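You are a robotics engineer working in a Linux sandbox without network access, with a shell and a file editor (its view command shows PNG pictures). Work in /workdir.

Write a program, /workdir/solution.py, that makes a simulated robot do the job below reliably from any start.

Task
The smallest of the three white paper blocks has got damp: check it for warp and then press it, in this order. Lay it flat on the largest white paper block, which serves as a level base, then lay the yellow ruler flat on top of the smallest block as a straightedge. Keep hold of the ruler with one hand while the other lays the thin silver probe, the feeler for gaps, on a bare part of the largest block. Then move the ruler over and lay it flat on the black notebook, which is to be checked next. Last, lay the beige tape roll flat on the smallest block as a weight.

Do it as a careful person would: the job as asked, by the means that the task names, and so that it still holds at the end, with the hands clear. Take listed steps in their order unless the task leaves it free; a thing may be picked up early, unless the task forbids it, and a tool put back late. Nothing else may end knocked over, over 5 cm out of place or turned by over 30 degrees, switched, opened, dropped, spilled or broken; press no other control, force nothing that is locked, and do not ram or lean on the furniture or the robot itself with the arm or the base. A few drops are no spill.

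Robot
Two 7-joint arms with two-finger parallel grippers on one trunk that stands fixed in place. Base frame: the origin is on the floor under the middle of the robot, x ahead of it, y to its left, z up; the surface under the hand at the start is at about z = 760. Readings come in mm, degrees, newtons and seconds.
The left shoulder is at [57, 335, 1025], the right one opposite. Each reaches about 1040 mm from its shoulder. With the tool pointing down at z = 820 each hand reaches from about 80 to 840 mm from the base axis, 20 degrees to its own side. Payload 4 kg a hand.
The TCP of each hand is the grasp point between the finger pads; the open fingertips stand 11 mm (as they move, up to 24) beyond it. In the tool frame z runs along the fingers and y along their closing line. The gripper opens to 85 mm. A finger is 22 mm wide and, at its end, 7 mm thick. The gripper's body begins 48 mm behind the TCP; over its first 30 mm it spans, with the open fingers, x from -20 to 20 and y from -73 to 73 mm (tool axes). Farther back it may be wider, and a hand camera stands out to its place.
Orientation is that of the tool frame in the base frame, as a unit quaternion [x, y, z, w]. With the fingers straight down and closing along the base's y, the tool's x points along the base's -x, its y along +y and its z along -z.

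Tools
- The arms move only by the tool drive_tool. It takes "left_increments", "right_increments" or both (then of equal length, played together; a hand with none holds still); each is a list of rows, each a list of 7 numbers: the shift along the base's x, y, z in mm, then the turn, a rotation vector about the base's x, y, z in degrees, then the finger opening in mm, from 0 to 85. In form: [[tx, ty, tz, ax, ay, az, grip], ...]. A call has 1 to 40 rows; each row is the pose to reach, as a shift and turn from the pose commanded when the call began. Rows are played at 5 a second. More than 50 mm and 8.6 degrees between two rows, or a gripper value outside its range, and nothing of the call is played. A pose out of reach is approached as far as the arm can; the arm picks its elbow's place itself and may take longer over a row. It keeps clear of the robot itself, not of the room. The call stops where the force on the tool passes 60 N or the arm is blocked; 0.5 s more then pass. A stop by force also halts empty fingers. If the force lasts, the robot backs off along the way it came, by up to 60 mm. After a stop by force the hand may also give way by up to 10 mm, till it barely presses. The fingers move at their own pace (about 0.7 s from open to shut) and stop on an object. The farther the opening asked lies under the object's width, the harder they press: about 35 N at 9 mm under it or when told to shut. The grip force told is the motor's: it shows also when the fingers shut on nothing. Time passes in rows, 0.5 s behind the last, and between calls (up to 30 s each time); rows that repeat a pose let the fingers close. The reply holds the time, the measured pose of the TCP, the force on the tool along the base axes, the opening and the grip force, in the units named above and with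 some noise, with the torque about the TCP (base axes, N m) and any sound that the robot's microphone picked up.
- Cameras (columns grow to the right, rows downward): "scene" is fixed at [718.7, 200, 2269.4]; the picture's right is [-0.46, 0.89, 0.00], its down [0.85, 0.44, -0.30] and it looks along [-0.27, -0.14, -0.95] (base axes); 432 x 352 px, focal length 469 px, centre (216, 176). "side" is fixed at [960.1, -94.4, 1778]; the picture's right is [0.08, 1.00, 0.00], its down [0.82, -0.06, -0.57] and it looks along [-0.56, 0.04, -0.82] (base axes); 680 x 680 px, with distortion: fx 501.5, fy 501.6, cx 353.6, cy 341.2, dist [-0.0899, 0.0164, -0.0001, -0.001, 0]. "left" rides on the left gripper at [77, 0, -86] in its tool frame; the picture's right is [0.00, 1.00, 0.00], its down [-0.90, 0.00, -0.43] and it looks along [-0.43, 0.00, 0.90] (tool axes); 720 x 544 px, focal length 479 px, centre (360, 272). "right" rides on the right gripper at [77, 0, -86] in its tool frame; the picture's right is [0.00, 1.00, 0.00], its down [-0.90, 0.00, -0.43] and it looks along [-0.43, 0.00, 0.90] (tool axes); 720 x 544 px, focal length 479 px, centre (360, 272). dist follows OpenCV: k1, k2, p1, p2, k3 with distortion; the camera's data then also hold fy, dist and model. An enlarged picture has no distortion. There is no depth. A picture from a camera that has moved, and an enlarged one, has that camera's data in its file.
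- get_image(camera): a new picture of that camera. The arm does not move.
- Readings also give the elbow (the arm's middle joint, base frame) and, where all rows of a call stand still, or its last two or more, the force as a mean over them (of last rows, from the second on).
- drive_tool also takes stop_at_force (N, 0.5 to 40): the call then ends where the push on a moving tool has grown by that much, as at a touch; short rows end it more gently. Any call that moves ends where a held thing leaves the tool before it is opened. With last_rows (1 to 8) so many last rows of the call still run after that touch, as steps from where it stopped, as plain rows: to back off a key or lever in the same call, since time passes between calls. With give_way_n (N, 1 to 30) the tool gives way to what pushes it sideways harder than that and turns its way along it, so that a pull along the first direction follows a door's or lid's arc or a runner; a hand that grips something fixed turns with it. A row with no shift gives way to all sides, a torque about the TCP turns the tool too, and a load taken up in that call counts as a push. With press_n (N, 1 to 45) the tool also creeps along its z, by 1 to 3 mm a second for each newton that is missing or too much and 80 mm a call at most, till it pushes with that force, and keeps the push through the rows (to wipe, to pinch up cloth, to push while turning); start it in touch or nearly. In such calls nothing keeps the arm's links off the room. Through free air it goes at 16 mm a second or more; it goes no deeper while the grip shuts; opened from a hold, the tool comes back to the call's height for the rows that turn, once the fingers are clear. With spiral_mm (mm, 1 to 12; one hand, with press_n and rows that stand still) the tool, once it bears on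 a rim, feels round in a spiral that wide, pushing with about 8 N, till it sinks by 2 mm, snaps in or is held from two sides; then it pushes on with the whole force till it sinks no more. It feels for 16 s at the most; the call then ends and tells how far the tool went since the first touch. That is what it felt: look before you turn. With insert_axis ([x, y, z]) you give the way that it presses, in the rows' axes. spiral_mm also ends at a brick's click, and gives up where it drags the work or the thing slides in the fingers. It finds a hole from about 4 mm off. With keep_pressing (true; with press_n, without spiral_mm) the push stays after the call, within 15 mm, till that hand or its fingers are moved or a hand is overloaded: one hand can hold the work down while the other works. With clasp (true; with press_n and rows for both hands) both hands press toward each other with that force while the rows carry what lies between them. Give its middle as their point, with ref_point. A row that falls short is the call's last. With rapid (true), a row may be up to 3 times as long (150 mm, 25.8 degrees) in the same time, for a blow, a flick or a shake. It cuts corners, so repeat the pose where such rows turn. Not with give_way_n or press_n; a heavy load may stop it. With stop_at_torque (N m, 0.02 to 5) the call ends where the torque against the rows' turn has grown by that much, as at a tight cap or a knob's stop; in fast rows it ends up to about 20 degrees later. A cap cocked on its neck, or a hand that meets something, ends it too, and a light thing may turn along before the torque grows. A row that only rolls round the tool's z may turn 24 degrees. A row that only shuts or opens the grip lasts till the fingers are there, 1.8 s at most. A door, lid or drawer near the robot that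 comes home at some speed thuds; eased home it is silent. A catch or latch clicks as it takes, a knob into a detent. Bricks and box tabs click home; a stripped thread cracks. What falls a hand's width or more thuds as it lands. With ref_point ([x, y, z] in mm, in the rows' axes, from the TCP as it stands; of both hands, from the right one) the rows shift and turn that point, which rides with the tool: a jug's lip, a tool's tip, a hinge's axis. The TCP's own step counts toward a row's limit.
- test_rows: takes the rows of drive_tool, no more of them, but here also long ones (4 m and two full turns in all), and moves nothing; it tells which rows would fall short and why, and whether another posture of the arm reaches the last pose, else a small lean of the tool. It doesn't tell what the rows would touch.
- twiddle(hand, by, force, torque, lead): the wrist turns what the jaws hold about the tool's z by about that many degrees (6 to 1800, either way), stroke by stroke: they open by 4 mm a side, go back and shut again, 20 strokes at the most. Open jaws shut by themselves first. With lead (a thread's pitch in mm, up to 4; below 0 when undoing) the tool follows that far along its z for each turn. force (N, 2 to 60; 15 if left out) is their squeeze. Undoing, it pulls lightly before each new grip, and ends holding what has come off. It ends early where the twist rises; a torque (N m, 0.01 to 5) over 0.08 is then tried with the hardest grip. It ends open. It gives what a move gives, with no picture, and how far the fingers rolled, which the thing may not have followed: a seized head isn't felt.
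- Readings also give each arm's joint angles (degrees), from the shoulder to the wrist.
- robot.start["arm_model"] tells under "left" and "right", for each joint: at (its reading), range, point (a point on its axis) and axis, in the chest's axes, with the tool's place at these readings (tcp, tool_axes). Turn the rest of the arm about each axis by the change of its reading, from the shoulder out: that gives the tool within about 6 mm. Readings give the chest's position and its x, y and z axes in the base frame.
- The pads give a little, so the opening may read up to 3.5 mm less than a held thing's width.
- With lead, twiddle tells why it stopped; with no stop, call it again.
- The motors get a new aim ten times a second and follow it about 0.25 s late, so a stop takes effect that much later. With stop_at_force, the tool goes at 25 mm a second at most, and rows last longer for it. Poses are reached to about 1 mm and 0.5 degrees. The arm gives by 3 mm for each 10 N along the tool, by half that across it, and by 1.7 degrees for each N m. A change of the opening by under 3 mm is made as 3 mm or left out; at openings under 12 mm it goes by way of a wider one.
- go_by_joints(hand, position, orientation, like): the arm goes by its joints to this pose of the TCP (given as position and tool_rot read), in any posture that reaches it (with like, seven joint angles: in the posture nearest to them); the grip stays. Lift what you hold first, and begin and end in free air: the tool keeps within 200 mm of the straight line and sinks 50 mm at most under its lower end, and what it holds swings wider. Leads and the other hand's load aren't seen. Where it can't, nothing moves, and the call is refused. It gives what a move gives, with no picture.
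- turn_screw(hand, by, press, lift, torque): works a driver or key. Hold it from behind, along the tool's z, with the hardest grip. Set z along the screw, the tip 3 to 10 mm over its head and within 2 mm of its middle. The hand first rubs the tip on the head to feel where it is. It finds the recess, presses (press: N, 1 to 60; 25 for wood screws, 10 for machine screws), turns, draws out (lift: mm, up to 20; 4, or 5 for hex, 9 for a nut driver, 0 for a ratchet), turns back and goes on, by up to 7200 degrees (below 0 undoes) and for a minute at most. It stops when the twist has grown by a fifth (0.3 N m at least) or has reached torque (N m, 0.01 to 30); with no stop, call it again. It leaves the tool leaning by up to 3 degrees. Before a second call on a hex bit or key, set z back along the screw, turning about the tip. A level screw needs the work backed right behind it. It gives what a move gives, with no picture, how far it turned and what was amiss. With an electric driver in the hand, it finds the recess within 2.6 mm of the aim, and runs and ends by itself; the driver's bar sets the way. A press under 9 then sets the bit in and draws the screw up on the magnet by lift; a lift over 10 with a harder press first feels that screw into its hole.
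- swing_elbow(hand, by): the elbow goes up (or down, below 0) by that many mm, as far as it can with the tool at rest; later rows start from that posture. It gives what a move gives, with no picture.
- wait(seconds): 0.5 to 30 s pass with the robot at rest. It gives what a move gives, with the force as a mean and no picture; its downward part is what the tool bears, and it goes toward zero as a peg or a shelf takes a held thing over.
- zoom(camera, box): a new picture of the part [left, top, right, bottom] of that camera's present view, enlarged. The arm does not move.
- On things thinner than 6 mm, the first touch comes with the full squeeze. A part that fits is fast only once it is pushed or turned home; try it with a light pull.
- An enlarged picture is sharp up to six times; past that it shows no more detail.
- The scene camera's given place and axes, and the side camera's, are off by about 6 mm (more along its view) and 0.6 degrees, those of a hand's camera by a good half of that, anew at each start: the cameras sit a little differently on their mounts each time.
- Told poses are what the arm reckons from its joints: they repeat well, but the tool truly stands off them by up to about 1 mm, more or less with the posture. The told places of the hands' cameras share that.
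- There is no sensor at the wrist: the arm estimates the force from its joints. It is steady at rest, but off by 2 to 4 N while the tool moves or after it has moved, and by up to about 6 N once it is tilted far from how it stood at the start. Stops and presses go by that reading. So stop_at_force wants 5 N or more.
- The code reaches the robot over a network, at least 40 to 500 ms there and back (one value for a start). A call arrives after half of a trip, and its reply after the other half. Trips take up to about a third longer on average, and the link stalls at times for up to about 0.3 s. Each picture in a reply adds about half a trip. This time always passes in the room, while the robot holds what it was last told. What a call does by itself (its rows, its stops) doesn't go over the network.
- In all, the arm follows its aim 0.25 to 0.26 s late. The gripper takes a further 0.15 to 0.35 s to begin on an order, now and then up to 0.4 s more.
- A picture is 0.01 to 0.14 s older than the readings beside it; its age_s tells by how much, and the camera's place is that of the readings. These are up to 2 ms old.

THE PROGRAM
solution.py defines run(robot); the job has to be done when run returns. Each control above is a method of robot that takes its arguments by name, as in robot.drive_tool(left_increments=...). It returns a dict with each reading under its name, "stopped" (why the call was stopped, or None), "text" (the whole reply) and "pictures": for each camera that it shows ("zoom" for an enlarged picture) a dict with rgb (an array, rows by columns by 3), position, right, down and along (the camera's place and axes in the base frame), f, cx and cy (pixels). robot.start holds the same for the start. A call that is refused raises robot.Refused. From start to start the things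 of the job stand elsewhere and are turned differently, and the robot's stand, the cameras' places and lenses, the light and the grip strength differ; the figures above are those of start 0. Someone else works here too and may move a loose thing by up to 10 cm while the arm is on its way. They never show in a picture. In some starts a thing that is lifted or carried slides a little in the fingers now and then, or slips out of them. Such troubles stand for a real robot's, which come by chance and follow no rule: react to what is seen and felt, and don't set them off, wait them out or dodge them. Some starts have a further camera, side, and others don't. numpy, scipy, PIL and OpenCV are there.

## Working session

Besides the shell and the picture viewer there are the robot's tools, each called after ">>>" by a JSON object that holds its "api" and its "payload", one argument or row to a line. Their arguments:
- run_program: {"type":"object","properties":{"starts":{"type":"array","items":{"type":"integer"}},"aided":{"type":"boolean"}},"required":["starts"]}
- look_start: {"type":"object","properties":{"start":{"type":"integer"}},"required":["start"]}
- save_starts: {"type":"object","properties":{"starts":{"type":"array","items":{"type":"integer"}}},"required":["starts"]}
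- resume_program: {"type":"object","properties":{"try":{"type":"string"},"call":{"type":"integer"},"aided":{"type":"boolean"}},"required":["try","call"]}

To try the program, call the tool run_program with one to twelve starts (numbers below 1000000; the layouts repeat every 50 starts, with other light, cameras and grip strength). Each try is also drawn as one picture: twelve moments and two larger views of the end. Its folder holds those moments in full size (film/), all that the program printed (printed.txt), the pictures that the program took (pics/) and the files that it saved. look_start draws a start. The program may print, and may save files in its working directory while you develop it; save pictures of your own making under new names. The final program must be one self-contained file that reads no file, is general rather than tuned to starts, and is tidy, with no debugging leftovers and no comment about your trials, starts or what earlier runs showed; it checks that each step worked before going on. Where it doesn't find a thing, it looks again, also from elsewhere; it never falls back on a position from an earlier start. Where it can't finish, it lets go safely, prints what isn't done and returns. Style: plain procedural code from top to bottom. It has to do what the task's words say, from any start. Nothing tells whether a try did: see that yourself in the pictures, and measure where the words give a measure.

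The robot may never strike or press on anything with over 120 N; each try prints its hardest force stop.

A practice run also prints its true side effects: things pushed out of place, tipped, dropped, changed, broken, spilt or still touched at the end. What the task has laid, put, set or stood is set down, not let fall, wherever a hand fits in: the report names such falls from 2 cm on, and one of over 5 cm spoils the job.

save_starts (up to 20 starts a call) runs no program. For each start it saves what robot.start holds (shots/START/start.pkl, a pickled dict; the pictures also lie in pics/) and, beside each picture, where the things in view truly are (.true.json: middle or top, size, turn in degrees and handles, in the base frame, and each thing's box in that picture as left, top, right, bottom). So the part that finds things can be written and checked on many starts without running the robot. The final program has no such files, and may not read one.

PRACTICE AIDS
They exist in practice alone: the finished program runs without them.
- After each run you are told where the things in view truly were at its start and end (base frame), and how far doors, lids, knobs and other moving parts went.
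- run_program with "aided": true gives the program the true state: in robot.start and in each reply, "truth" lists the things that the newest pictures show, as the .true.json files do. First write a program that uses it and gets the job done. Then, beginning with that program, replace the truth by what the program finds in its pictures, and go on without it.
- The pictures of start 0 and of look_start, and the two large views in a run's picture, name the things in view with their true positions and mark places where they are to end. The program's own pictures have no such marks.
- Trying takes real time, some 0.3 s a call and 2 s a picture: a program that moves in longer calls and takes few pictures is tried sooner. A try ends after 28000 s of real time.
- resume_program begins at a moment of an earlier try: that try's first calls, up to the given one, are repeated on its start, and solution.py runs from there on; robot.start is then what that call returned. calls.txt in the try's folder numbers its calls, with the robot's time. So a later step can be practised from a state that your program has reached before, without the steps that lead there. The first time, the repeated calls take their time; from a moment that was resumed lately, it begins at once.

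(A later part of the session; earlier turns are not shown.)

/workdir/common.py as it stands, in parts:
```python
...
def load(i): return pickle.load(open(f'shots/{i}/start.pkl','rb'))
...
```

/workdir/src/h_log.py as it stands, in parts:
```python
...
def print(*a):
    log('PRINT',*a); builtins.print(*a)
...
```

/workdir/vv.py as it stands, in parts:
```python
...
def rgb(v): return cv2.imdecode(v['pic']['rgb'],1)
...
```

```bash
cd /workdir && cat runs/025_start164/log.txt | cut -c1-200 | sed -n 120,420p | grep -v "view \|confirm " | head -210; cat src/b_sight.py
```

```text
    66 t117.5 try_pinch |r [496.6, -312.2, 820.1] y-83 F[0.5, -0.1, 0.8] g24.4 j72 
    67 t121.2 touch_down |r [496.7, -312.1, 783.7] y-83 F[0.0, 0.0, 1.8] g24.4 j70 stopped in row 15 (right hand): touch
    69 t122.4 shut_on |r [496.4, -312.3, 783.8] y-83 F[0.8, 1.0, 3.3] g24.0 j70 
    70 t123.8 set_grip |r [495.3, -312.7, 784.3] y-83 F[-1.5, -0.4, 4.2] g6.8 j70 
        >> stirring probe [493.0, -286.0, 775.0] 97.0 tilt 87
    71 t125.3 try_pinch |r [497.0, -312.4, 819.5] y-83 F[-0.4, 0.9, 0.0] g6.8 j72 
        >> stirring probe [494.0, -286.0, 811.0] 97.0 tilt 87
  -> try_pinch True
    72 t127.5 park |r [429.1, -481.3, 820.0] y-83 F[0.7, 1.7, -0.1] g6.8 j94 
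        >> stirring probe [427.0, -455.0, 811.0] 97.0 tilt 87
lay_on left small block
    73 t128.7 lay_on |l [563.0, 371.7, 819.2] y80 F[-0.6, 0.8, -1.6] g34.0 j82 
        >> ruler [563.0, 370.0, 798.0] 80.0 tilt 0
    74 t130.1 set_grip |l [563.0, 371.8, 819.1] y80 F[-0.7, 0.6, -1.7] g44.0 j82 
        >> ruler [563.0, 370.0, 761.0] 80.0 tilt 0
    75 t131.7 set_grip |l [563.0, 371.8, 819.1] y80 F[-0.5, 0.4, -1.5] g22.0 j82 
PRINT The ruler is not in the left hand.
PRINT DROP ruler 0.17 [563.0, 370.0, 761.0] 80.0 tilt 0
  -> lay_on False
    77 t132.6 park |r [430.3, -480.5, 820.2] y-83 F[0.5, 1.4, 0.2] g6.8 j94 
pick_up left ruler
find left ruler
    78 t135.9 find |l [512.3, 358.6, 1103.1] y14 F[0.4, -2.1, -0.8] g85.2 j149 
   recognise ruler True [563.6, 369.7, 79.4, 760.0] ERR [0.6, -0.3, -0.6, 0.4] cpu 0.7 seen 1.00 agree 1.00 worst 0.99 pin 1 at [564.0, 370.0, 79.0, 760.0]
   grip ruler mid [0. 0.] turn 0.0 open 42.0 free 8.0
try_pinch left ruler
    80 t140.2 try_pinch |l [563.4, 370.4, 847.9] y80 F[-0.9, 0.6, 0.1] g42.4 j84 
    82 t141.3 try_pinch |l [563.1, 370.3, 817.6] y79 F[-0.7, -2.5, 0.9] g42.4 j82 
    83 t144.9 touch_down |l [563.7, 370.5, 782.0] y80 F[-1.6, -0.4, 0.1] g42.0 j81 stopped in row 14 (left hand): touch
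    85 t145.8 shut_on |l [564.2, 370.4, 781.8] y80 F[-1.6, -0.6, 2.3] g42.4 j80 
    86 t147.4 set_grip |l [564.3, 370.4, 782.7] y79 F[-1.7, -0.3, 4.6] g34.0 j81 
    87 t149.1 try_pinch |l [563.5, 370.4, 815.2] y79 F[-1.5, -0.8, -2.2] g34.0 j82 
        >> ruler [563.0, 370.0, 794.0] 80.0 tilt 0
  -> try_pinch True
lay_on left small block
    88 t152.1 lay_on |l [529.3, 86.5, 818.6] y-3 F[-0.2, 1.7, -1.6] g34.0 j123 
        >> ruler [528.0, 87.0, 797.0] -3.0 tilt 0
    90 t153.0 lay_on |l [528.5, 88.0, 819.5] y-4 F[-0.1, 0.5, -1.1] g34.0 j123 
    91 t155.2 touch_down |l [528.3, 87.9, 802.9] y-4 F[-0.6, -0.2, 0.4] g34.0 j122 stopped in row 8 (left hand): touch
        >> ruler [527.0, 88.0, 782.0] -4.0 tilt 0
  -> lay_on True
    93 t156.8 set_grip |l [528.3, 87.9, 802.9] y-4 F[-0.7, -0.5, -0.3] g42.0 j122 
    94 t158.0 touch_down |l [528.5, 87.6, 801.8] y-4 F[-0.4, 0.0, 0.1] g42.0 j123 stopped in row 3 (left hand): touch
    95 t158.8 shut_on |l [528.4, 87.8, 801.7] y-4 F[0.3, -1.4, 2.5] g42.0 j122 
    96 t160.2 set_grip |l [528.9, 86.9, 802.9] y-4 F[-0.6, -0.2, 4.3] g34.0 j122 
    97 t160.9 hold_ruler_on_block |l [528.9, 86.9, 802.9] y-4 F[-1.2, 0.5, 9.3] g34.0 j122 
lay_on right large block
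    98 t163.2 lay_on |r [478.2, -304.6, 820.3] y-49 F[0.5, -1.2, 0.3] g6.8 j98 
        >> stirring probe [462.0, -284.0, 812.0] 130.0 tilt 82
    99 t164.5 set_grip |r [478.2, -304.8, 820.2] y-49 F[0.1, -0.4, 0.6] g16.8 j98 
        >> stirring probe [469.0, -277.0, 763.0] 128.0 tilt 150
    100 t165.9 set_grip |r [478.1, -304.8, 820.4] y-49 F[0.0, -0.4, 0.5] g0.0 j98 
PRINT The probe is not in the right hand.
PRINT DROP probe 0.43 [469.0, -277.0, 763.0] 128.0 tilt 150
  -> lay_on False
    102 t167.9 park |r [439.9, -459.9, 980.1] y-45 F[-0.2, 0.2, 0.6] g0.0 j133 
    103 t168.9 park |l [528.2, 88.5, 812.9] y-4 F[0.0, -0.8, -3.3] g34.0 j124 
        >> ruler [527.0, 89.0, 791.0] -4.0 tilt 1
    104 t169.7 park |l [528.4, 88.1, 819.1] y-4 F[-0.1, -0.2, -2.6] g34.0 j123 
        >> ruler [527.0, 88.0, 798.0] -4.0 tilt 0
    105 t173.8 park |l [570.4, 430.0, 818.6] y-4 F[-1.1, -1.4, -1.9] g34.0 j160 
        >> ruler [569.0, 430.0, 797.0] -4.0 tilt 1
pick_up right probe
find right probe
    106 t175.7 find |r [426.9, -297.6, 1104.2] y-6 F[0.2, -0.4, 0.6] g85.2 j152 
   recognise probe True [482.1, -294.1, 128.5, 760.0] ERR [-0.4, 0.2, 0.5, 0.6] cpu 1.2 seen 1.00 agree 1.00 worst 1.00 pin 0 at [482.0, -294.0, 128.0, 760.0]
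   grip probe mid [0. 0.] turn 0.0 open 24.5 free 38.2
try_pinch right probe
    108 t179.1 try_pinch |r [482.2, -294.0, 848.2] y-51 F[0.3, 0.2, 0.2] g24.0 j96 
    110 t180.3 try_pinch |r [482.3, -295.7, 820.2] y-52 F[1.2, 0.2, 0.7] g24.0 j94 
    111 t183.9 touch_down |r [483.0, -295.4, 783.9] y-52 F[1.5, -0.3, 2.0] g24.4 j91 stopped in row 15 (right hand): touch
    113 t185.0 shut_on |r [483.2, -295.5, 783.9] y-52 F[1.3, -0.4, 3.4] g24.4 j91 
    114 t186.4 set_grip |r [483.4, -295.4, 784.1] y-52 F[1.8, -0.3, 4.1] g7.2 j91 
    115 t188.0 try_pinch |r [482.4, -295.6, 818.6] y-52 F[0.1, 0.8, -0.1] g7.2 j94 
        >> stirring probe [468.0, -277.0, 798.0] 128.0 tilt 150
  -> try_pinch True
    116 t190.2 park |r [430.3, -480.4, 819.7] y-52 F[-0.4, -0.6, -0.8] g7.2 j118 
        >> stirring probe [417.0, -462.0, 799.0] 128.0 tilt 149
lay_on left small block
    117 t193.7 lay_on |l [539.8, 170.7, 819.0] y-4 F[-0.4, 0.1, 0.2] g34.0 j131 
        >> ruler [538.0, 171.0, 798.0] -4.0 tilt 0
    118 t195.0 set_grip |l [539.8, 170.6, 819.0] y-4 F[-0.3, 0.2, 0.7] g44.0 j131 
        >> ruler [540.0, 177.0, 767.0] -3.0 tilt 20
    119 t196.4 set_grip |l [539.8, 170.6, 819.0] y-4 F[-0.2, 0.1, 0.6] g22.0 j131 
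PRINT The ruler is not in the left hand.
PRINT DROP ruler 0.76 [540.0, 177.0, 767.0] -3.0 tilt 20
  -> lay_on False
    121 t197.3 park |r [430.1, -480.3, 820.0] y-52 F[-0.9, 0.1, -0.1] g7.2 j118 
pick_up left ruler
find left ruler
    122 t199.2 find |l [487.5, 178.8, 1104.1] y-9 F[0.2, -0.5, -2.4] g84.8 j147 
   recognise ruler True [545.0, 176.8, 177.0, 760.0] ERR [5.0, -0.2, 0.0, -5.6] cpu 0.7 seen 0.96 agree 0.99 worst 0.77 pin 0 at [545.0, 177.0, 177.0, 760.0]
slide_free left ruler
    124 t203.8 slide_free |l [545.0, 176.5, 849.1] y87 F[1.9, 0.1, 0.0] g0.0 j56 
    126 t207.1 touch_down |l [545.3, 177.0, 813.0] y87 F[0.6, 0.1, 1.0] g0.0 j55 
    127 t209.5 touch_down |l [545.1, 175.8, 795.8] y87 F[-0.2, 0.9, -0.9] g0.0 j54 stopped in row 9 (left hand): touch
        >> ruler [540.0, 177.0, 767.0] -3.0 tilt 18
    128 t210.6 touch_down |l [545.2, 175.7, 795.8] y87 F[-0.5, 0.7, -1.0] g0.0 j54 stopped in row 3 (left hand): touch
    129 t214.0 slide_free |l [531.2, 205.5, 786.1] y87 F[1.1, -4.0, 8.7] g0.0 j56 
        >> ruler [531.0, 198.0, 761.0] -3.0 tilt 0
    130 t215.6 slide_free |l [528.4, 208.5, 842.5] y87 F[0.0, 0.4, -2.6] g0.0 j59 
        >> ruler [528.0, 202.0, 761.0] -3.0 tilt 0
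  -> slide_free True
find left ruler
    131 t219.1 find |l [477.0, 213.9, 1104.4] y-5 F[0.9, -2.5, -3.1] g84.8 j148 
   recognise ruler True [520.2, 203.0, 176.6, 760.0] ERR [-7.8, 1.0, -0.4, 0.4] cpu 0.8 seen 0.92 agree 0.95 worst 0.00 pin 0 at [520.0, 203.0, 177.0, 760.0]
   grip ruler mid [-0.  -1.5] turn 0.0 open 42.0 free 6.4
try_pinch left ruler
    133 t222.0 try_pinch |l [519.6, 203.3, 846.3] y-3 F[-1.2, 1.5, -0.7] g42.0 j134 
    135 t223.1 try_pinch |l [520.4, 205.3, 818.4] y-3 F[0.3, 0.9, 0.0] g42.0 j132 
    136 t226.9 touch_down |l [520.5, 205.2, 781.9] y-3 F[0.6, 0.3, -0.9] g42.0 j129 stopped in row 15 (left hand): touch
    138 t227.8 shut_on |l [520.7, 205.3, 781.9] y-3 F[0.1, 0.3, 1.8] g42.0 j129 
    139 t229.6 set_grip |l [521.1, 204.7, 783.2] y-3 F[-0.8, 0.7, 4.8] g34.0 j130 
        >> ruler [529.0, 204.0, 761.0] -4.0 tilt 0
    140 t231.2 try_pinch |l [521.0, 205.7, 816.5] y-3 F[0.1, -1.7, -2.6] g34.0 j132 
        >> ruler [529.0, 205.0, 795.0] -4.0 tilt 1
  -> try_pinch True
lay_on left small block
    141 t232.7 lay_on |l [530.2, 87.5, 818.0] y-3 F[-0.4, -1.5, -1.3] g34.0 j124 
        >> ruler [538.0, 87.0, 797.0] -4.0 tilt 0
    143 t233.7 lay_on |l [531.0, 88.1, 819.4] y-3 F[-1.3, -1.9, -1.9] g34.0 j125 
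        >> ruler [539.0, 88.0, 798.0] -4.0 tilt 1
    144 t235.9 touch_down |l [531.5, 87.9, 803.1] y-3 F[0.3, 0.3, -0.3] g34.0 j124 stopped in row 8 (left hand): touch
        >> ruler [539.0, 88.0, 782.0] -4.0 tilt 0
  -> lay_on True
    146 t237.4 set_grip |l [531.2, 87.8, 802.9] y-3 F[0.5, 0.3, -1.4] g42.0 j124 
    147 t238.6 touch_down |l [531.1, 87.9, 802.0] y-3 F[0.7, 1.0, -0.8] g42.0 j124 stopped in row 3 (left hand): touch
    148 t239.4 shut_on |l [531.1, 87.8, 801.9] y-3 F[-0.2, 1.2, 2.0] g42.0 j124 
    149 t240.8 set_grip |l [532.2, 88.6, 802.9] y-3 F[0.5, 1.5, 4.4] g34.0 j124 
    150 t241.5 hold_ruler_on_block |l [532.2, 88.5, 802.8] y-3 F[-0.9, 2.1, 9.9] g34.0 j124 
lay_on right large block
    151 t245.7 lay_on |r [541.9, -70.4, 819.0] y-3 F[-1.4, 0.0, 1.1] g7.2 j122 
        >> stirring probe [519.0, -65.0, 799.0] 176.0 tilt 139
    153 t246.6 lay_on |r [542.8, -70.5, 820.3] y-3 F[-1.8, 1.0, 1.7] g7.2 j122 
        >> stirring probe [520.0, -64.0, 800.0] 176.0 tilt 139
    154 t249.6 touch_down |r [543.1, -69.5, 794.9] y-4 F[-0.9, 0.6, 1.8] g7.2 j122 stopped in row 12 (right hand): touch
        >> stirring probe [520.0, -64.0, 775.0] 176.0 tilt 139
  -> lay_on True
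    156 t251.1 set_grip |r [542.7, -70.4, 795.9] y-3 F[-1.0, 2.0, 2.8] g18.8 j122 
        >> stirring probe [520.0, -64.0, 773.0] 176.0 tilt 150
    157 t252.1 let_go |r [543.0, -70.9, 824.8] y-3 F[-0.1, 0.7, 0.1] g18.8 j123 
    159 t253.9 park |r [491.2, -265.5, 845.0] y-4 F[1.3, 1.0, -1.0] g18.8 j131 
    160 t255.7 park |r [439.2, -459.4, 979.9] y-46 F[0.4, 1.1, 0.9] g18.8 j133 
move_onto left ruler notebook
lay_on left notebook
    161 t256.6 lay_on |l [531.9, 87.9, 818.0] y-3 F[-0.7, -1.4, -2.7] g34.0 j125 
        >> ruler [539.0, 87.0, 797.0] -3.0 tilt 0
    162 t260.2 lay_on |l [428.1, 432.6, 819.1] y98 F[-0.9, -1.1, -1.0] g34.0 j77 
        >> ruler [427.0, 440.0, 798.0] 97.0 tilt 0
    164 t261.3 lay_on |l [427.2, 433.0, 819.0] y98 F[-0.5, -0.4, -0.5] g34.0 j78 
    165 t264.1 touch_down |l [427.6, 433.3, 795.9] y98 F[-1.4, -1.3, 0.0] g34.0 j76 stopped in row 11 (left hand): touch
        >> ruler [427.0, 441.0, 774.0] 98.0 tilt 0
  -> lay_on True
    167 t265.8 set_grip |l [427.6, 433.3, 795.9] y98 F[-1.4, -1.3, 0.0] g46.0 j76 
    168 t267.4 let_go |l [427.6, 433.3, 866.6] y98 F[-0.1, -0.5, -2.3] g46.0 j81 
locate left notebook ruler
    169 t270.2 locate |l [393.9, 415.4, 1054.6] y25 F[1.0, 0.4, -1.5] g84.8 j161 
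find left ruler
    171 t271.4 find |l [380.1, 410.1, 1103.2] y25 F[-0.8, -0.9, -1.7] g84.8 j165 
   recognise ruler True [427.9, 440.6, 97.4, 772.5] ERR [0.9, -0.4, -0.6, -0.1] cpu 0.8 seen 1.00 agree 1.00 worst 0.98 pin 1 at [428.0, 441.0, 97.0, 772.0]
    173 t273.8 park |l [440.4, 459.7, 979.8] y44 F[0.2, 0.1, 0.7] g84.8 j137 
locate right large block small block probe
    174 t276.5 locate |r [500.2, -1.3, 1053.2] y26 F[-0.2, -0.9, -0.1] g85.2 j148 
move_onto right tape small block
pick_up right tape
   grip tape mid [-30.2 -36. ] turn 140.0 open 36.0 free 101.0
try_pinch right tape
    176 t279.6 try_pinch |r [494.5, -431.7, 848.1] y-40 F[-0.6, 1.6, 1.2] g36.0 j123 
    178 t280.7 try_pinch |r [495.0, -430.4, 823.0] y-40 F[-1.6, 0.9, -0.7] g36.0 j120 
    179 t284.4 touch_down |r [495.8, -430.6, 782.9] y-40 F[-0.6, 0.7, 1.4] g36.0 j118 stopped in row 16 (right hand): touch
    181 t285.3 shut_on |r [495.7, -430.7, 788.7] y-40 F[-0.6, 0.1, 0.2] g36.0 j118 
    182 t286.9 set_grip |r [495.8, -430.7, 788.6] y-40 F[-0.4, 0.1, 0.1] g19.2 j118 
    183 t288.6 try_pinch |r [495.5, -430.6, 836.4] y-40 F[0.3, 1.2, -0.8] g19.2 j122 
        >> masking tape [526.0, -395.0, 820.0] 135.0 tilt 0
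  -> try_pinch True
lay_on right small block
    184 t293.0 lay_on |r [499.1, 43.1, 836.0] y-40 F[0.6, 0.4, -0.3] g19.2 j78 
        >> masking tape [529.0, 79.0, 820.0] 135.0 tilt 0
    186 t294.0 lay_on |r [497.7, 44.6, 836.5] y-40 F[0.4, -0.2, 0.1] g19.2 j78 
    187 t297.1 touch_down |r [497.9, 45.0, 808.3] y-40 F[-0.6, 0.3, -1.3] g19.2 j77 stopped in row 13 (right hand): touch
        >> masking tape [527.0, 81.0, 792.0] 135.0 tilt 0
  -> lay_on True
    189 t298.7 set_grip |r [497.9, 45.0, 808.3] y-40 F[-0.2, 0.5, -2.0] g31.2 j77 
    190 t300.0 let_go |r [497.7, 44.7, 868.5] y-40 F[-0.3, 0.0, 0.5] g31.2 j79 
locate right small block tape
    191 t302.8 locate |r [496.6, 61.1, 1053.6] y31 F[0.4, 1.2, 0.2] g85.2 j152 
    193 t306.8 park |r [440.6, -459.6, 980.6] y-45 F[-1.3, 0.2, 1.2] g85.2 j136 
PRINT Done.


# ---------------------------------------------------------------- pictures

def camera_frame(view):
    """The camera's place and axes, after its measured mounting error."""
    turn = Rotation.from_rotvec(view.mount[3:], degrees=True).as_matrix()
    return view.origin + view.mount[:3] @ view.axes, turn.T @ view.axes


def project(view, points):
    origin, axes = camera_frame(view)
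    seen = (np.asarray(points, float) - origin) @ axes.T
    return view.centre + view.focal * seen[..., :2] / np.maximum(seen[..., 2:], 1.0)


def unproject(view, pixels, z):
    """Base x and y of pixels that show points at height z."""
    origin, axes = camera_frame(view)
    rays = at_height((pixels - view.centre) / view.focal, 1.0) @ axes
    return origin[:2] + rays[:, :2] * ((z - origin[2]) / rays[:, 2])[:, None]


def cover(mask, view, points, value):
    """Fill the part of a picture that the body with these corners covers."""
    pixels = np.clip(project(view, points), -5000, 5000).astype(np.int32)
    cv2.fillConvexPoly(mask, cv2.convexHull(pixels), value)


def box_corners(x, y, z):
    return np.stack(np.meshgrid(x, y, z), axis=-1).reshape(-1, 3).astype(float)


def hide_robot(job, view):
    """Mark the parts of a picture that fingers, loads and the other arm may cover."""
    for hand in SIDE:
        tcp, tool = position(job, hand), rotation(job, hand)
        inner, tip = gap(job, hand) / 2 - 5.0, tip_length(gap(job, hand))
        parts = []
        for side in (-1, 1):
            parts.append(box_corners([-17, 18], side * np.array([inner, inner + 25]), [tip - 50, tip + 2]))
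            parts.append(box_corners([-20, 20], side * np.array([inner, 78]), [-60, tip - 42]))
        if job.held[hand] in ("ruler", "probe"):
            half = SIZE[job.held[hand]][1] / 2 + 5.0
            parts.append(box_corners([-170, 120], [-half, half], [tip - 6, tip]))
        if hand != view.hand:
            parts.append(box_corners([-55, 95], [-60, 60], [-HAND_LENGTH - 50, -60]))
        for part in parts:
            cover(view.clear, view, tcp + tool.apply(part), 0.0)
    for name in {"small block", "tape"} & set(job.held.values()):
        cover(view.clear, view, solid(name, job.places[name], grow=5.0), 0.0)


def take_view(job, hand):
    picture = job.robot.get_image(camera=hand)["pictures"][hand]
    rgb = cv2.GaussianBlur(np.asarray(picture["rgb"], np.float32), (0, 0), 0.8)
    view = SimpleNamespace(
        hand=hand, rgb=rgb, clear=np.ones(rgb.shape[:2], np.float32), mount=job.mount[hand],
        origin=np.array(picture["position"], float), focal=picture["f"],
        axes=np.array([picture["right"], picture["down"], picture["along"]], float),
        centre=np.array([picture["cx"], picture["cy"]]) - 0.5, likeness={})
    hide_robot(job, view)
    return view


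def sample(image, pixels):
    return cv2.remap(image, pixels.astype(np.float32), None, cv2.INTER_LINEAR)


def grid(box, cell):
    x, y = np.arange(box[0], box[1], cell), np.arange(box[2], box[3], cell)
    return np.stack(np.meshgrid(x, y, indexing="ij"), axis=-1)


def ramp(value, zero, one):
    return np.clip((value - zero) / (one - zero), 0.0, 1.0)


def matness(rgb):
    """How much each pixel looks like the teal desk mat, lit or in shadow."""
    red, green, blue = np.moveaxis(rgb, -1, 0)
    return ramp((np.minimum(green, blue * 1.3) - red) / (green + red + 12.0), 0.1, 0.22)


# ------------------------------------------------------- the map of the desk

def map_cells(points):
    """Columns and rows of base points in the desk's map, which has a cell a millimetre."""
    return (np.asarray(points) - [MAP_BOX[0], MAP_BOX[2]])[..., ::-1]


def paint(cells, name, place, value, grow=0.0):
    corners = map_cells(to_base(place, footprint(name, grow)))
    cv2.fillConvexPoly(cells, np.round(corners).astype(np.int32), value)
    if name == "tape" and value:
        centre = np.round(map_cells(place[:2])).astype(int).tolist()
        cv2.circle(cells, centre, int(SIZE[name][0] / 2 - TAPE_WALL), 0, -1)


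def bare_mat(job, views):
    """Which cells of the map the views show, past the job's things, and which of them as bare mat."""
    cells = at_height(grid(MAP_BOX, 1.0), TABLE + 2.0)
    shown, bare = np.zeros((2, *cells.shape[:2]), bool)
    for view in views:
        clear = view.clear.copy()
        for name, place in job.places.items():
            cover(clear, view, solid(name, place, grow=3.0), 0.0)
        pixels = project(view, cells)
        in_view = sample(clear, pixels) > 0.99
        shown |= in_view
        bare |= in_view & (sample(matness(view.rgb), pixels) > 0.5)
    return shown, bare


def outline_desk(job, views):
    """Keep the extent of the mat: the flush rim and the floor beyond it are in no one's way."""
    bare = cv2.morphologyEx(bare_mat(job, views)[1].astype(np.uint8), cv2.MORPH_OPEN, np.ones((15, 15), np.uint8))
    if bare.mean() < 0.05:
        raise RuntimeError("the desk is not to be seen")
    mat = cv2.fillConvexPoly(np.zeros_like(bare), cv2.convexHull(cv2.findNonZero(bare)), 1)
    inland = cv2.distanceTransform(mat, cv2.DIST_L2, 5)
    job.mat = (inland > 8.0).astype(np.uint8)
    job.safe_spots = grid(MAP_BOX, 10.0)[inland[::10, ::10] > DESK_MARGIN]


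def over_desk(job, point):
    """The spot nearest to a point from which a load that slips would stay on the desk."""
    return job.safe_spots[np.argmin(np.linalg.norm(job.safe_spots - point, axis=1))]


def update_map(job, views):
    """Note where the views show clutter: whatever is neither mat nor one of the job's things."""
    shown, bare = bare_mat(job, views)
    job.clutter[shown] = ~bare[shown]
    for name, place in job.places.items():
        paint(job.clutter, name, place, 0, grow=4.0 + 0.5 * SIZE[name][2])


def room_around(job, name, z):
    """Each map cell's distance from the nearest thing, the named one aside, that stands higher than z."""
    taken = cv2.morphologyEx(job.clutter & job.mat, cv2.MORPH_OPEN, np.ones((3, 3), np.uint8))
    for other, place in job.places.items():
        if other != name and other not in job.held.values() and top_of(job, other) > z + 1.0:
            paint(taken, other, place, 1, grow=SPIRAL * (other == "notebook"))
    for snag in job.snags:
        cv2.circle(taken, np.round(map_cells(snag)).astype(int).tolist(), 5, 1, -1)
    return cv2.distanceTransform(1 - taken, cv2.DIST_L2, 5) - cv2.distanceTransform(taken, cv2.DIST_L2, 5)


def clearance(room, points):
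    columns, rows = np.round(map_cells(points)).astype(int).T
    return room[np.clip(rows, 0, room.shape[0] - 1), np.clip(columns, 0, room.shape[1] - 1)].min()


def note_snag(job, name, grip):
    """The fingers met something beside a thing: keep them off the spot where they had the least room."""
    room, points = room_around(job, name, job.places[name][3]), to_base(job.places[name], grip.fingers)
    tightest = min(points, key=lambda point: clearance(room, point))
    if clearance(room, tightest) < 10.0:
        job.snags.append(tightest)
```

```bash
cd /workdir && grep -n "view .* left find ruler" runs/025_start164/log.txt; ls runs/025_start164 | head -20; cat runs/025_start164/*.txt 2>/dev/null | grep -i "pan" | head; cat vv.py
```

```text
148:    view 27 left find ruler
232:    view 37 left find ruler
249:    view 39 left find ruler
325:    view 50 left find ruler
cal.pkl
calls.pkl
calls.txt
film
film.png
log.txt
pics
printed.txt
solution.py
views.pkl
import pickle,sys,cv2,numpy as np,glob
def rgb(v): return cv2.imdecode(v['pic']['rgb'],1)
def sheet(ims,cols,out,scale=1.0):
    ims=[cv2.resize(i,None,fx=scale,fy=scale,interpolation=cv2.INTER_AREA) if scale!=1 else i for i in ims]
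    while len(ims)%cols: ims.append(np.zeros_like(ims[0]))
    cv2.imwrite(out,np.vstack([np.hstack(ims[i:i+cols]) for i in range(0,len(ims),cols)])[...,::-1])
if __name__=='__main__':
    d='runs/'+sys.argv[1]; V=pickle.load(open(d+'/views.pkl','rb'))
    if len(sys.argv)==2:
        for i,v in enumerate(V): print(i,v['hand'],v['who'],v['subject'],v['held'])
    else:
        idx=[int(a) for a in sys.argv[3:]]; ims=[]
        for i in idx:
            im=rgb(V[i]).copy(); cv2.putText(im,f"{i} {V[i]['subject']}",(5,25),0,0.8,(255,0,255),2); ims.append(im)
        sheet(ims,min(len(ims),3 if len(ims)>4 else 2),'v/s.png',float(sys.argv[2]))
```

```bash
cd /workdir && timeout 100 python3 vv.py 025_start164 0.9 27 37 39 50
```

```text
(no output)
```

View /workdir/v/s.png

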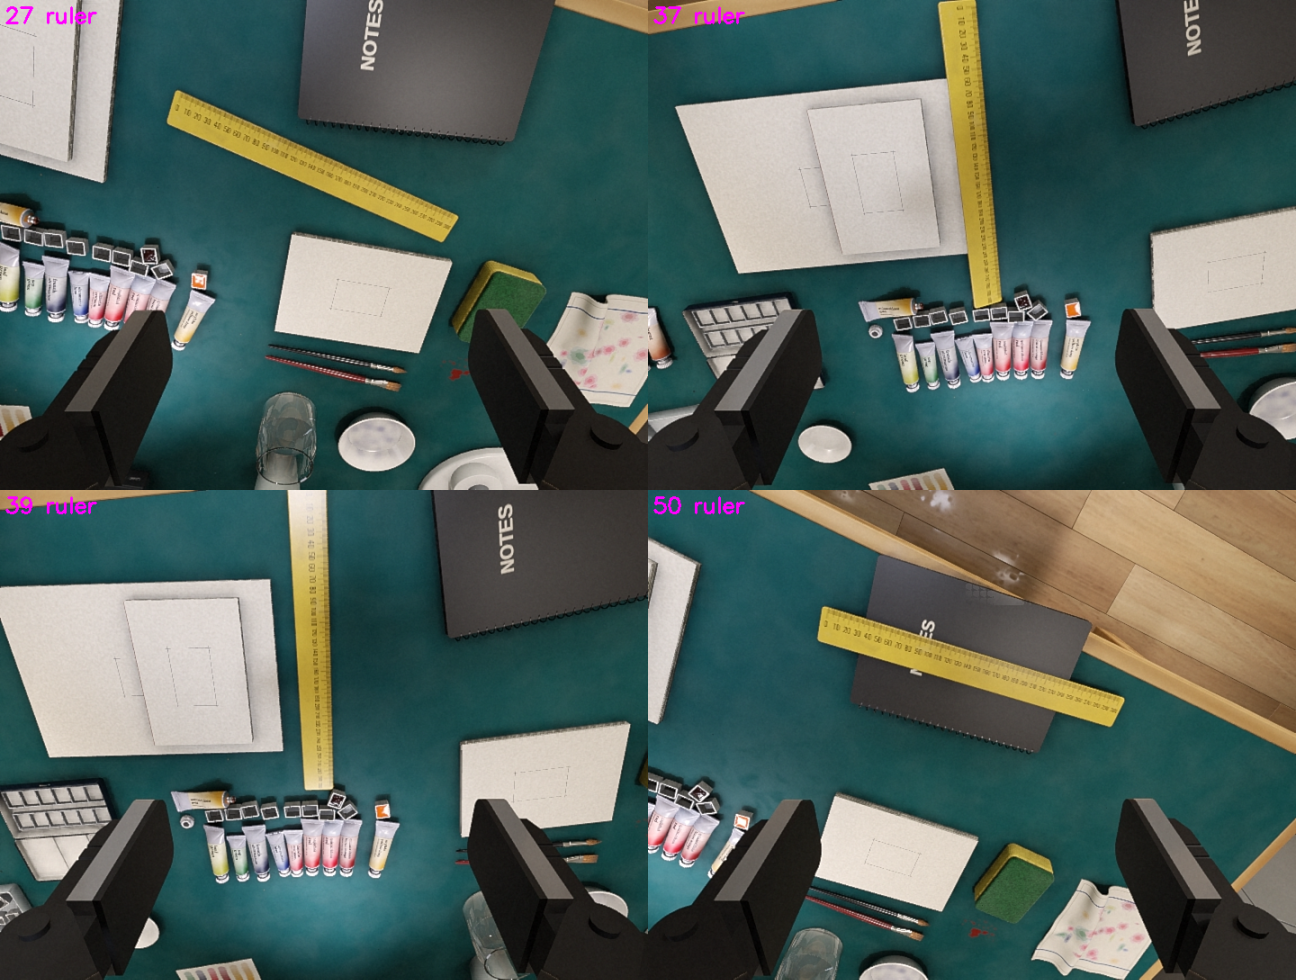

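```bash
cd /workdir && timeout 100 python3 vv.py 025_start164 0.9 0 4 14 21; cat runs/025_start164/printed.txt | tail -30 | cut -c1-300
```

```text
The probe is not in the right hand.
The ruler is not in the left hand.
The probe is not in the right hand.
The ruler is not in the left hand.
Done.
```

View /workdir/v/s.png

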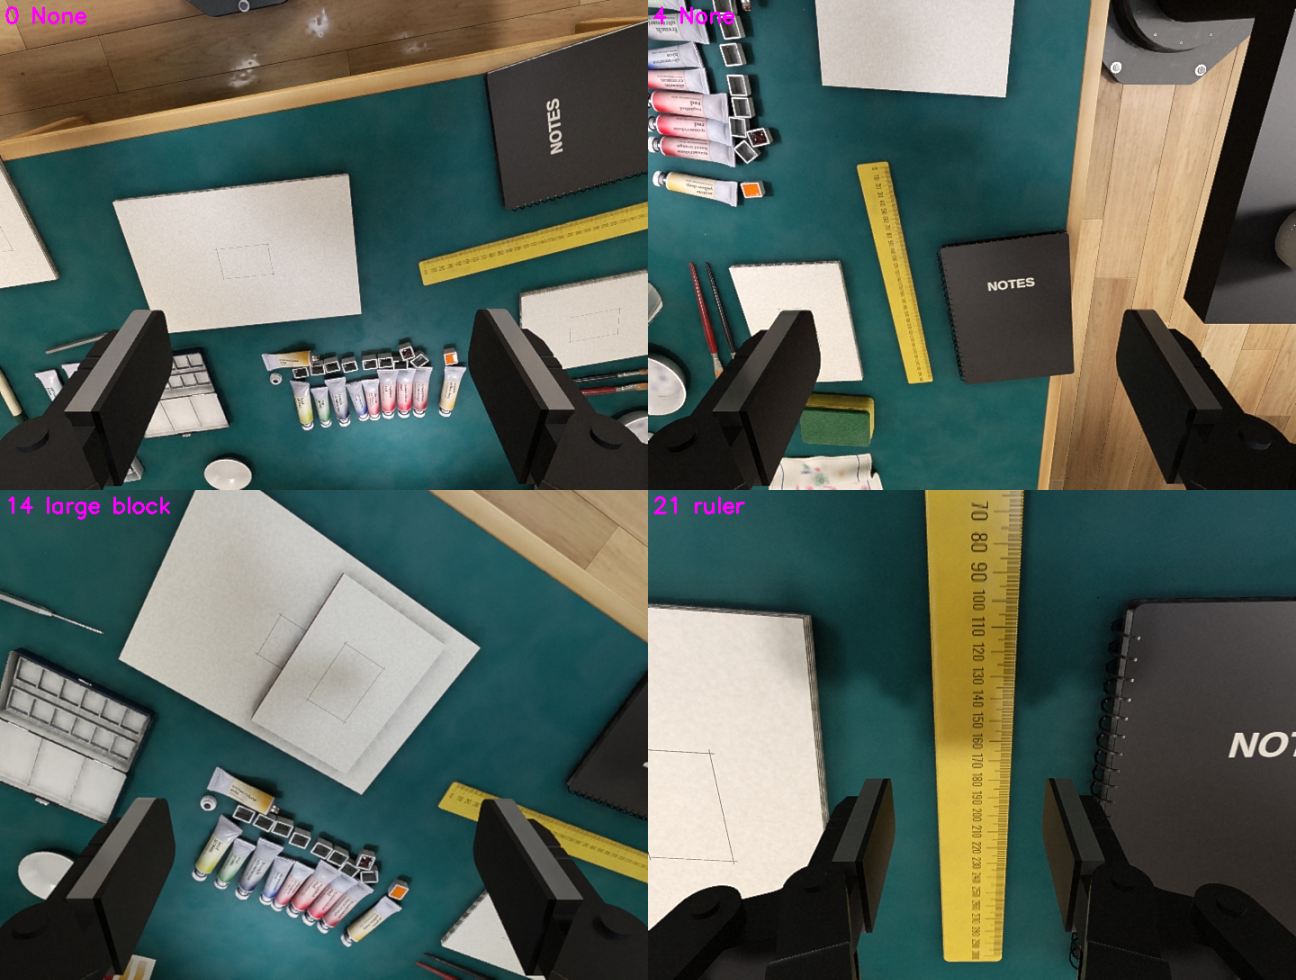

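```bash
cd /workdir && cat src/h_log.py | cut -c1-220 | head -80
```

```text
# ======== development harness ========
import pickle, sys, time, builtins, traceback
DEV={'truth':{}, 'n':0, 'views':[], 'calls':[], 'last':{}}
TNAME={'large block':'large paper block','small block':'postcard block','notebook':'notebook','ruler':'ruler','probe':'stirring probe','tape':'masking tape'}
_log=open('log.txt','w')
def log(*a):
    builtins.print(*a,file=_log,flush=True)
def print(*a):
    log('PRINT',*a); builtins.print(*a)
def tplace(name,t):
    yaw=t['yaw']+(90 if name=='notebook' else 0); c=np.array(t['centre'][:2],float)
    if name=='probe': c=c-22*heading(yaw)
    return np.array([*c,yaw,t['centre'][2]-{'large block':5,'small block':5,'notebook':6,'ruler':1.4,'probe':3.6,'tape':12.4}[name]])
def _truth(r):
    for t in r.get('truth') or []:
        if t['name'] in TNAME.values():
            o=DEV['truth'].get(t['name'])
            if o and (np.linalg.norm(np.array(o['centre'])-t['centre'])>1.5 or abs(o['tilt']-t['tilt'])>1 or abs(wrap(o['yaw']-t['yaw']))>1.5):
                log('        >>',t['name'],t['centre'],t['yaw'],'tilt',t['tilt'])
            DEV['truth'][t['name']]=t
_drive=drive
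def drive(job,rows,**o):
    s=_drive(job,rows,**o); r=job.now; DEV['n']+=1
    who=[f.name for f in traceback.extract_stack()[:-1] if f.name not in('move','travel','drive','w')][-1]
    log(f"    {DEV['n']} t{r['time']} {who}",*[f"|{h[0]} {r[h+'_position']} y{job.yaw[h]:.0f} F{r[h+'_contact_force']} g{r[h+'_finger_gap']}" +f" j{r[h+'_joint angles'][6]:.0f}" for h in rows],
        (s or '').replace('the force on the tool changed by as much as was asked','touch').split('; the commanded')[0], *[l for l in r['text'].splitlines() if any(k in l for k in ('short','sound','heard','thud'))])
    _truth(r); return s
_take=take_view
def take_view(job,hand):
    g=job.robot.get_image; box={}
    class P:
        def get_image(self,**k): box['r']=g(**k); return box['r']
    rb=job.robot; job.robot=P()
    try: v=_take(job,hand)
    finally: job.robot=rb
    DEV['n']+=1; _truth(box['r']); p=box['r']['pictures'][hand]
    who=[f.name for f in traceback.extract_stack()[:-1] if f.name not in('w','<listcomp>')][-3:]
    rec=dict(hand=hand,pic={k:(cv2.imencode('.png',np.asarray(x))[1] if k=='rgb' else x) for k,x in p.items()},now={k:x for k,x in job.now.items() if k not in('pictures','truth','text')},
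             held=dict(job.held),truth=dict(DEV['truth']),who=who,places={k:x.copy() for k,x in job.places.items()},subject=DEV.get('subject'),mount=job.mount[hand].copy())
    v.index=len(DEV['views']); DEV['views'].append(rec); log('    view',v.index,hand,who[-1],DEV.get('subject'))
    return v
_fp=fit_place; FITS=[]
def fit_place(*a):
    f=_fp(*a); FITS.append(f); return f
def _fitinfo(job,n,views,fn):
    f=max(FITS,key=lambda fit: fit.agree ** 2 * min(fit.seen, 0.8)) if FITS else None; FITS.clear()
    return '' if f is None else f'seen {f.seen:.2f} agree {f.agree:.2f} worst {f.worst:.2f} pin {int(f.pinned)} at {np.round(f.place).tolist()}'
DEV['fit']=_fitinfo
def _wrap(fn):
    f=globals()[fn]
    def w(job,*a,**k):
        names=[x for x in a if isinstance(x,str) and x in SIZE]
        if names: DEV['subject']=names[0]
        quiet=fn in('confirm','recognise','choose_grip','still_there')
        if not quiet: log(fn,*[x for x in a if isinstance(x,str)])
        if fn in('confirm','recognise'): FITS.clear()
        before={n:p.copy() for n,p in job.places.items()}; t0=time.process_time(); r=f(job,*a,**k)
        if fn in('confirm','recognise','recognise_all'):
            for n in (names or SIZE):
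                t=DEV['truth'].get(TNAME[n]); p=job.places.get(n)
                e=None if t is None or p is None else p-tplace(n,t)
                if e is not None: e[2]=0 if n=='tape' else wrap(e[2],360 if n=='probe' else 180)
                log('  ',fn,n,bool(r) if names else n in r,None if p is None else np.round(p,1).tolist(),'ERR',None if e is None else np.round(e,1).tolist(),f'cpu {time.process_time()-t0:.1f}',DEV['fit'](job,n,a[1],fn))
            DEV['calls'].append(dict(fn=fn,name=names[0],views=[v.index for v in a[1]],before=before,ok=r,args=a[2:],kw=k,truth=dict(DEV['truth'])))
        elif fn=='calibrate': pickle.dump((job.mount,job.mat),open('cal.pkl','wb')); log('   mounts',np.round(job.mount['left'],1),np.round(job.mount['right'],1),f'cpu {time.process_time()-t0:.1f}')
        elif fn=='choose_grip':
            log('   grip',names[0],'mid',np.round(r.middle,1),'turn',r.turn,'open',getattr(r,'opening',None),'free',round(float(clearance(room_around(job,names[0],job.places[names[0]][3]),to_base(job.places[names[0]],r.f
        elif fn in('try_pinch','try_clasp','lay_on','slide_free'): log('  ->',fn,r)
        return r
    globals()[fn]=w
for _f in 'survey calibrate find find_under_load unwind locate still_there confirm recognise choose_grip slide_free try_pinch pick_up lay_on try_clasp move_onto give_up'.split(): _wrap(_f)
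_run=run
def run(robot):
    _truth(robot.start); DEV['t0']=dict(DEV['truth'])
    try: _run(robot)
    finally:
        pickle.dump(DEV['views'],open('views.pkl','wb')); pickle.dump(DEV['calls'],open('calls.pkl','wb'))
```

```bash
cd /workdir && ls runs/025_start164/film runs/025_start164/pics | head -30; ls shots | head -50 | tr '\n' ' '; python3 - <<'E'
import json,glob
for f in sorted(glob.glob('shots/14/pics/*side.true.json')+glob.glob('shots/14/pics/*scene.true.json')):
    d=json.load(open(f))
    d=d if isinstance(d,list) else d.get('things',d)
    print(f)
    for t in d:
        if 'pan' in t['name']: print({k:t[k] for k in t if k in('name','centre','size','yaw','tilt')})
E
```

```text
runs/025_start164/film:
00_0s.png
01_43s.png
02_65s.png
03_77s.png
04_96s.png
05_121s.png
06_145s.png
07_174s.png
08_204s.png
09_227s.png
10_266s.png
11_307s.png

runs/025_start164/pics:
000_left.json
000_left.png
000_right.json
000_right.png
000_scene.json
000_scene.png
000_side.json
000_side.png
002_left.json
002_left.png
003_right.json
003_right.png
005_left.json
005_left.png
006_right.json
0 1 10 11 12 13 14 15 16 17 18 19 2 20 21 22 23 24 25 26 27 28 29 3 4 5 6 7 8 9 shots/14/pics/000_scene.true.json
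{'name': 'quinacridone gold half pan', 'centre': [698.0, 210.0, 765.0], 'size': [19.0, 16.0, 10.0], 'yaw': 12.0, 'tilt': 0}
{'name': 'naphthol red half pan', 'centre': [708.0, 180.0, 765.0], 'size': [19.0, 16.0, 10.0], 'yaw': -92.0, 'tilt': 0}
{'name': 'quinacridone burnt orange half pan', 'centre': [714.0, 225.0, 765.0], 'size': [19.0, 16.0, 10.0], 'yaw': -55.0, 'tilt': 0}
shots/14/pics/000_side.true.json
{'name': 'quinacridone gold half pan', 'centre': [698.0, 210.0, 765.0], 'size': [19.0, 16.0, 10.0], 'yaw': 12.0, 'tilt': 0}
{'name': 'naphthol red half pan', 'centre': [708.0, 180.0, 765.0], 'size': [19.0, 16.0, 10.0], 'yaw': -92.0, 'tilt': 0}
{'name': 'quinacridone burnt orange half pan', 'centre': [714.0, 225.0, 765.0], 'size': [19.0, 16.0, 10.0], 'yaw': -55.0, 'tilt': 0}
```

View /workdir/runs/025_start164/film.png

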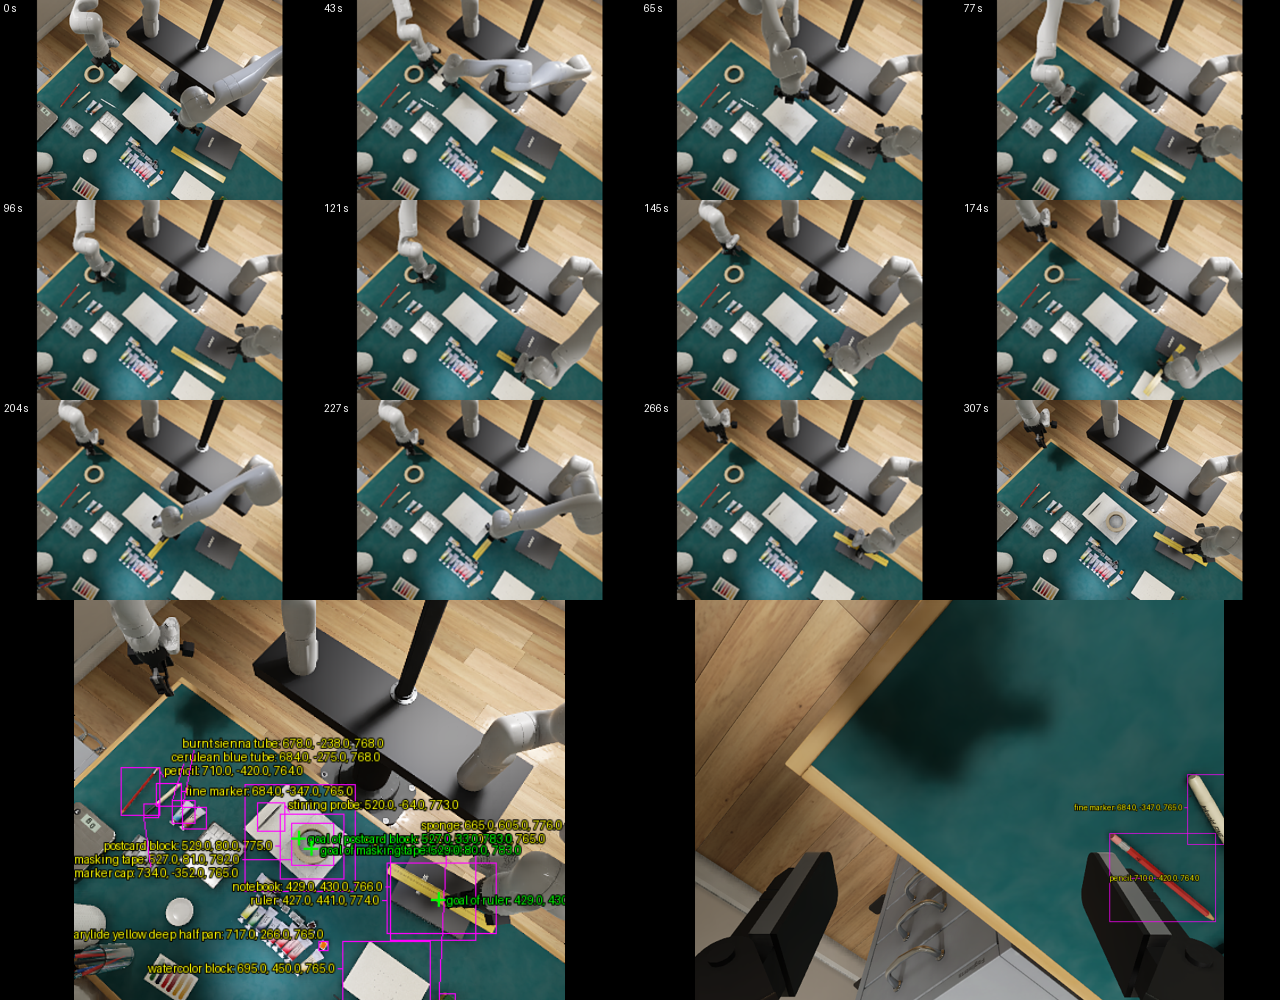

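```bash
cd /workdir && cat > t_tmp.py <<'E'
import pickle,cv2,numpy as np
from vv import rgb
V=pickle.load(open('runs/025_start164/views.pkl','rb'))
ims=[]
for i in (27,37,39,50):
    v=V[i]; p=v['pic']; im=rgb(v)
    o=np.array(p['position']); A=np.array([p['right'],p['down'],p['along']])
    x=np.arange(650,760,0.3); y=np.arange(150,280,0.3)
    P=np.stack(np.meshgrid(x,y,[768.],indexing='ij'),-1)[:,:,0]
    s=(P-o)@A.T; px=(np.array([p['cx'],p['cy']])+p['f']*s[...,:2]/s[...,2:]).astype(np.float32)
    ims.append(cv2.remap(im,px,None,cv2.INTER_CUBIC))
cv2.imwrite('v/s.png',np.vstack([np.hstack(ims[:2]),np.hstack(ims[2:])])[...,::-1])
E
timeout 100 python3 t_tmp.py
```

```text
(no output)
```

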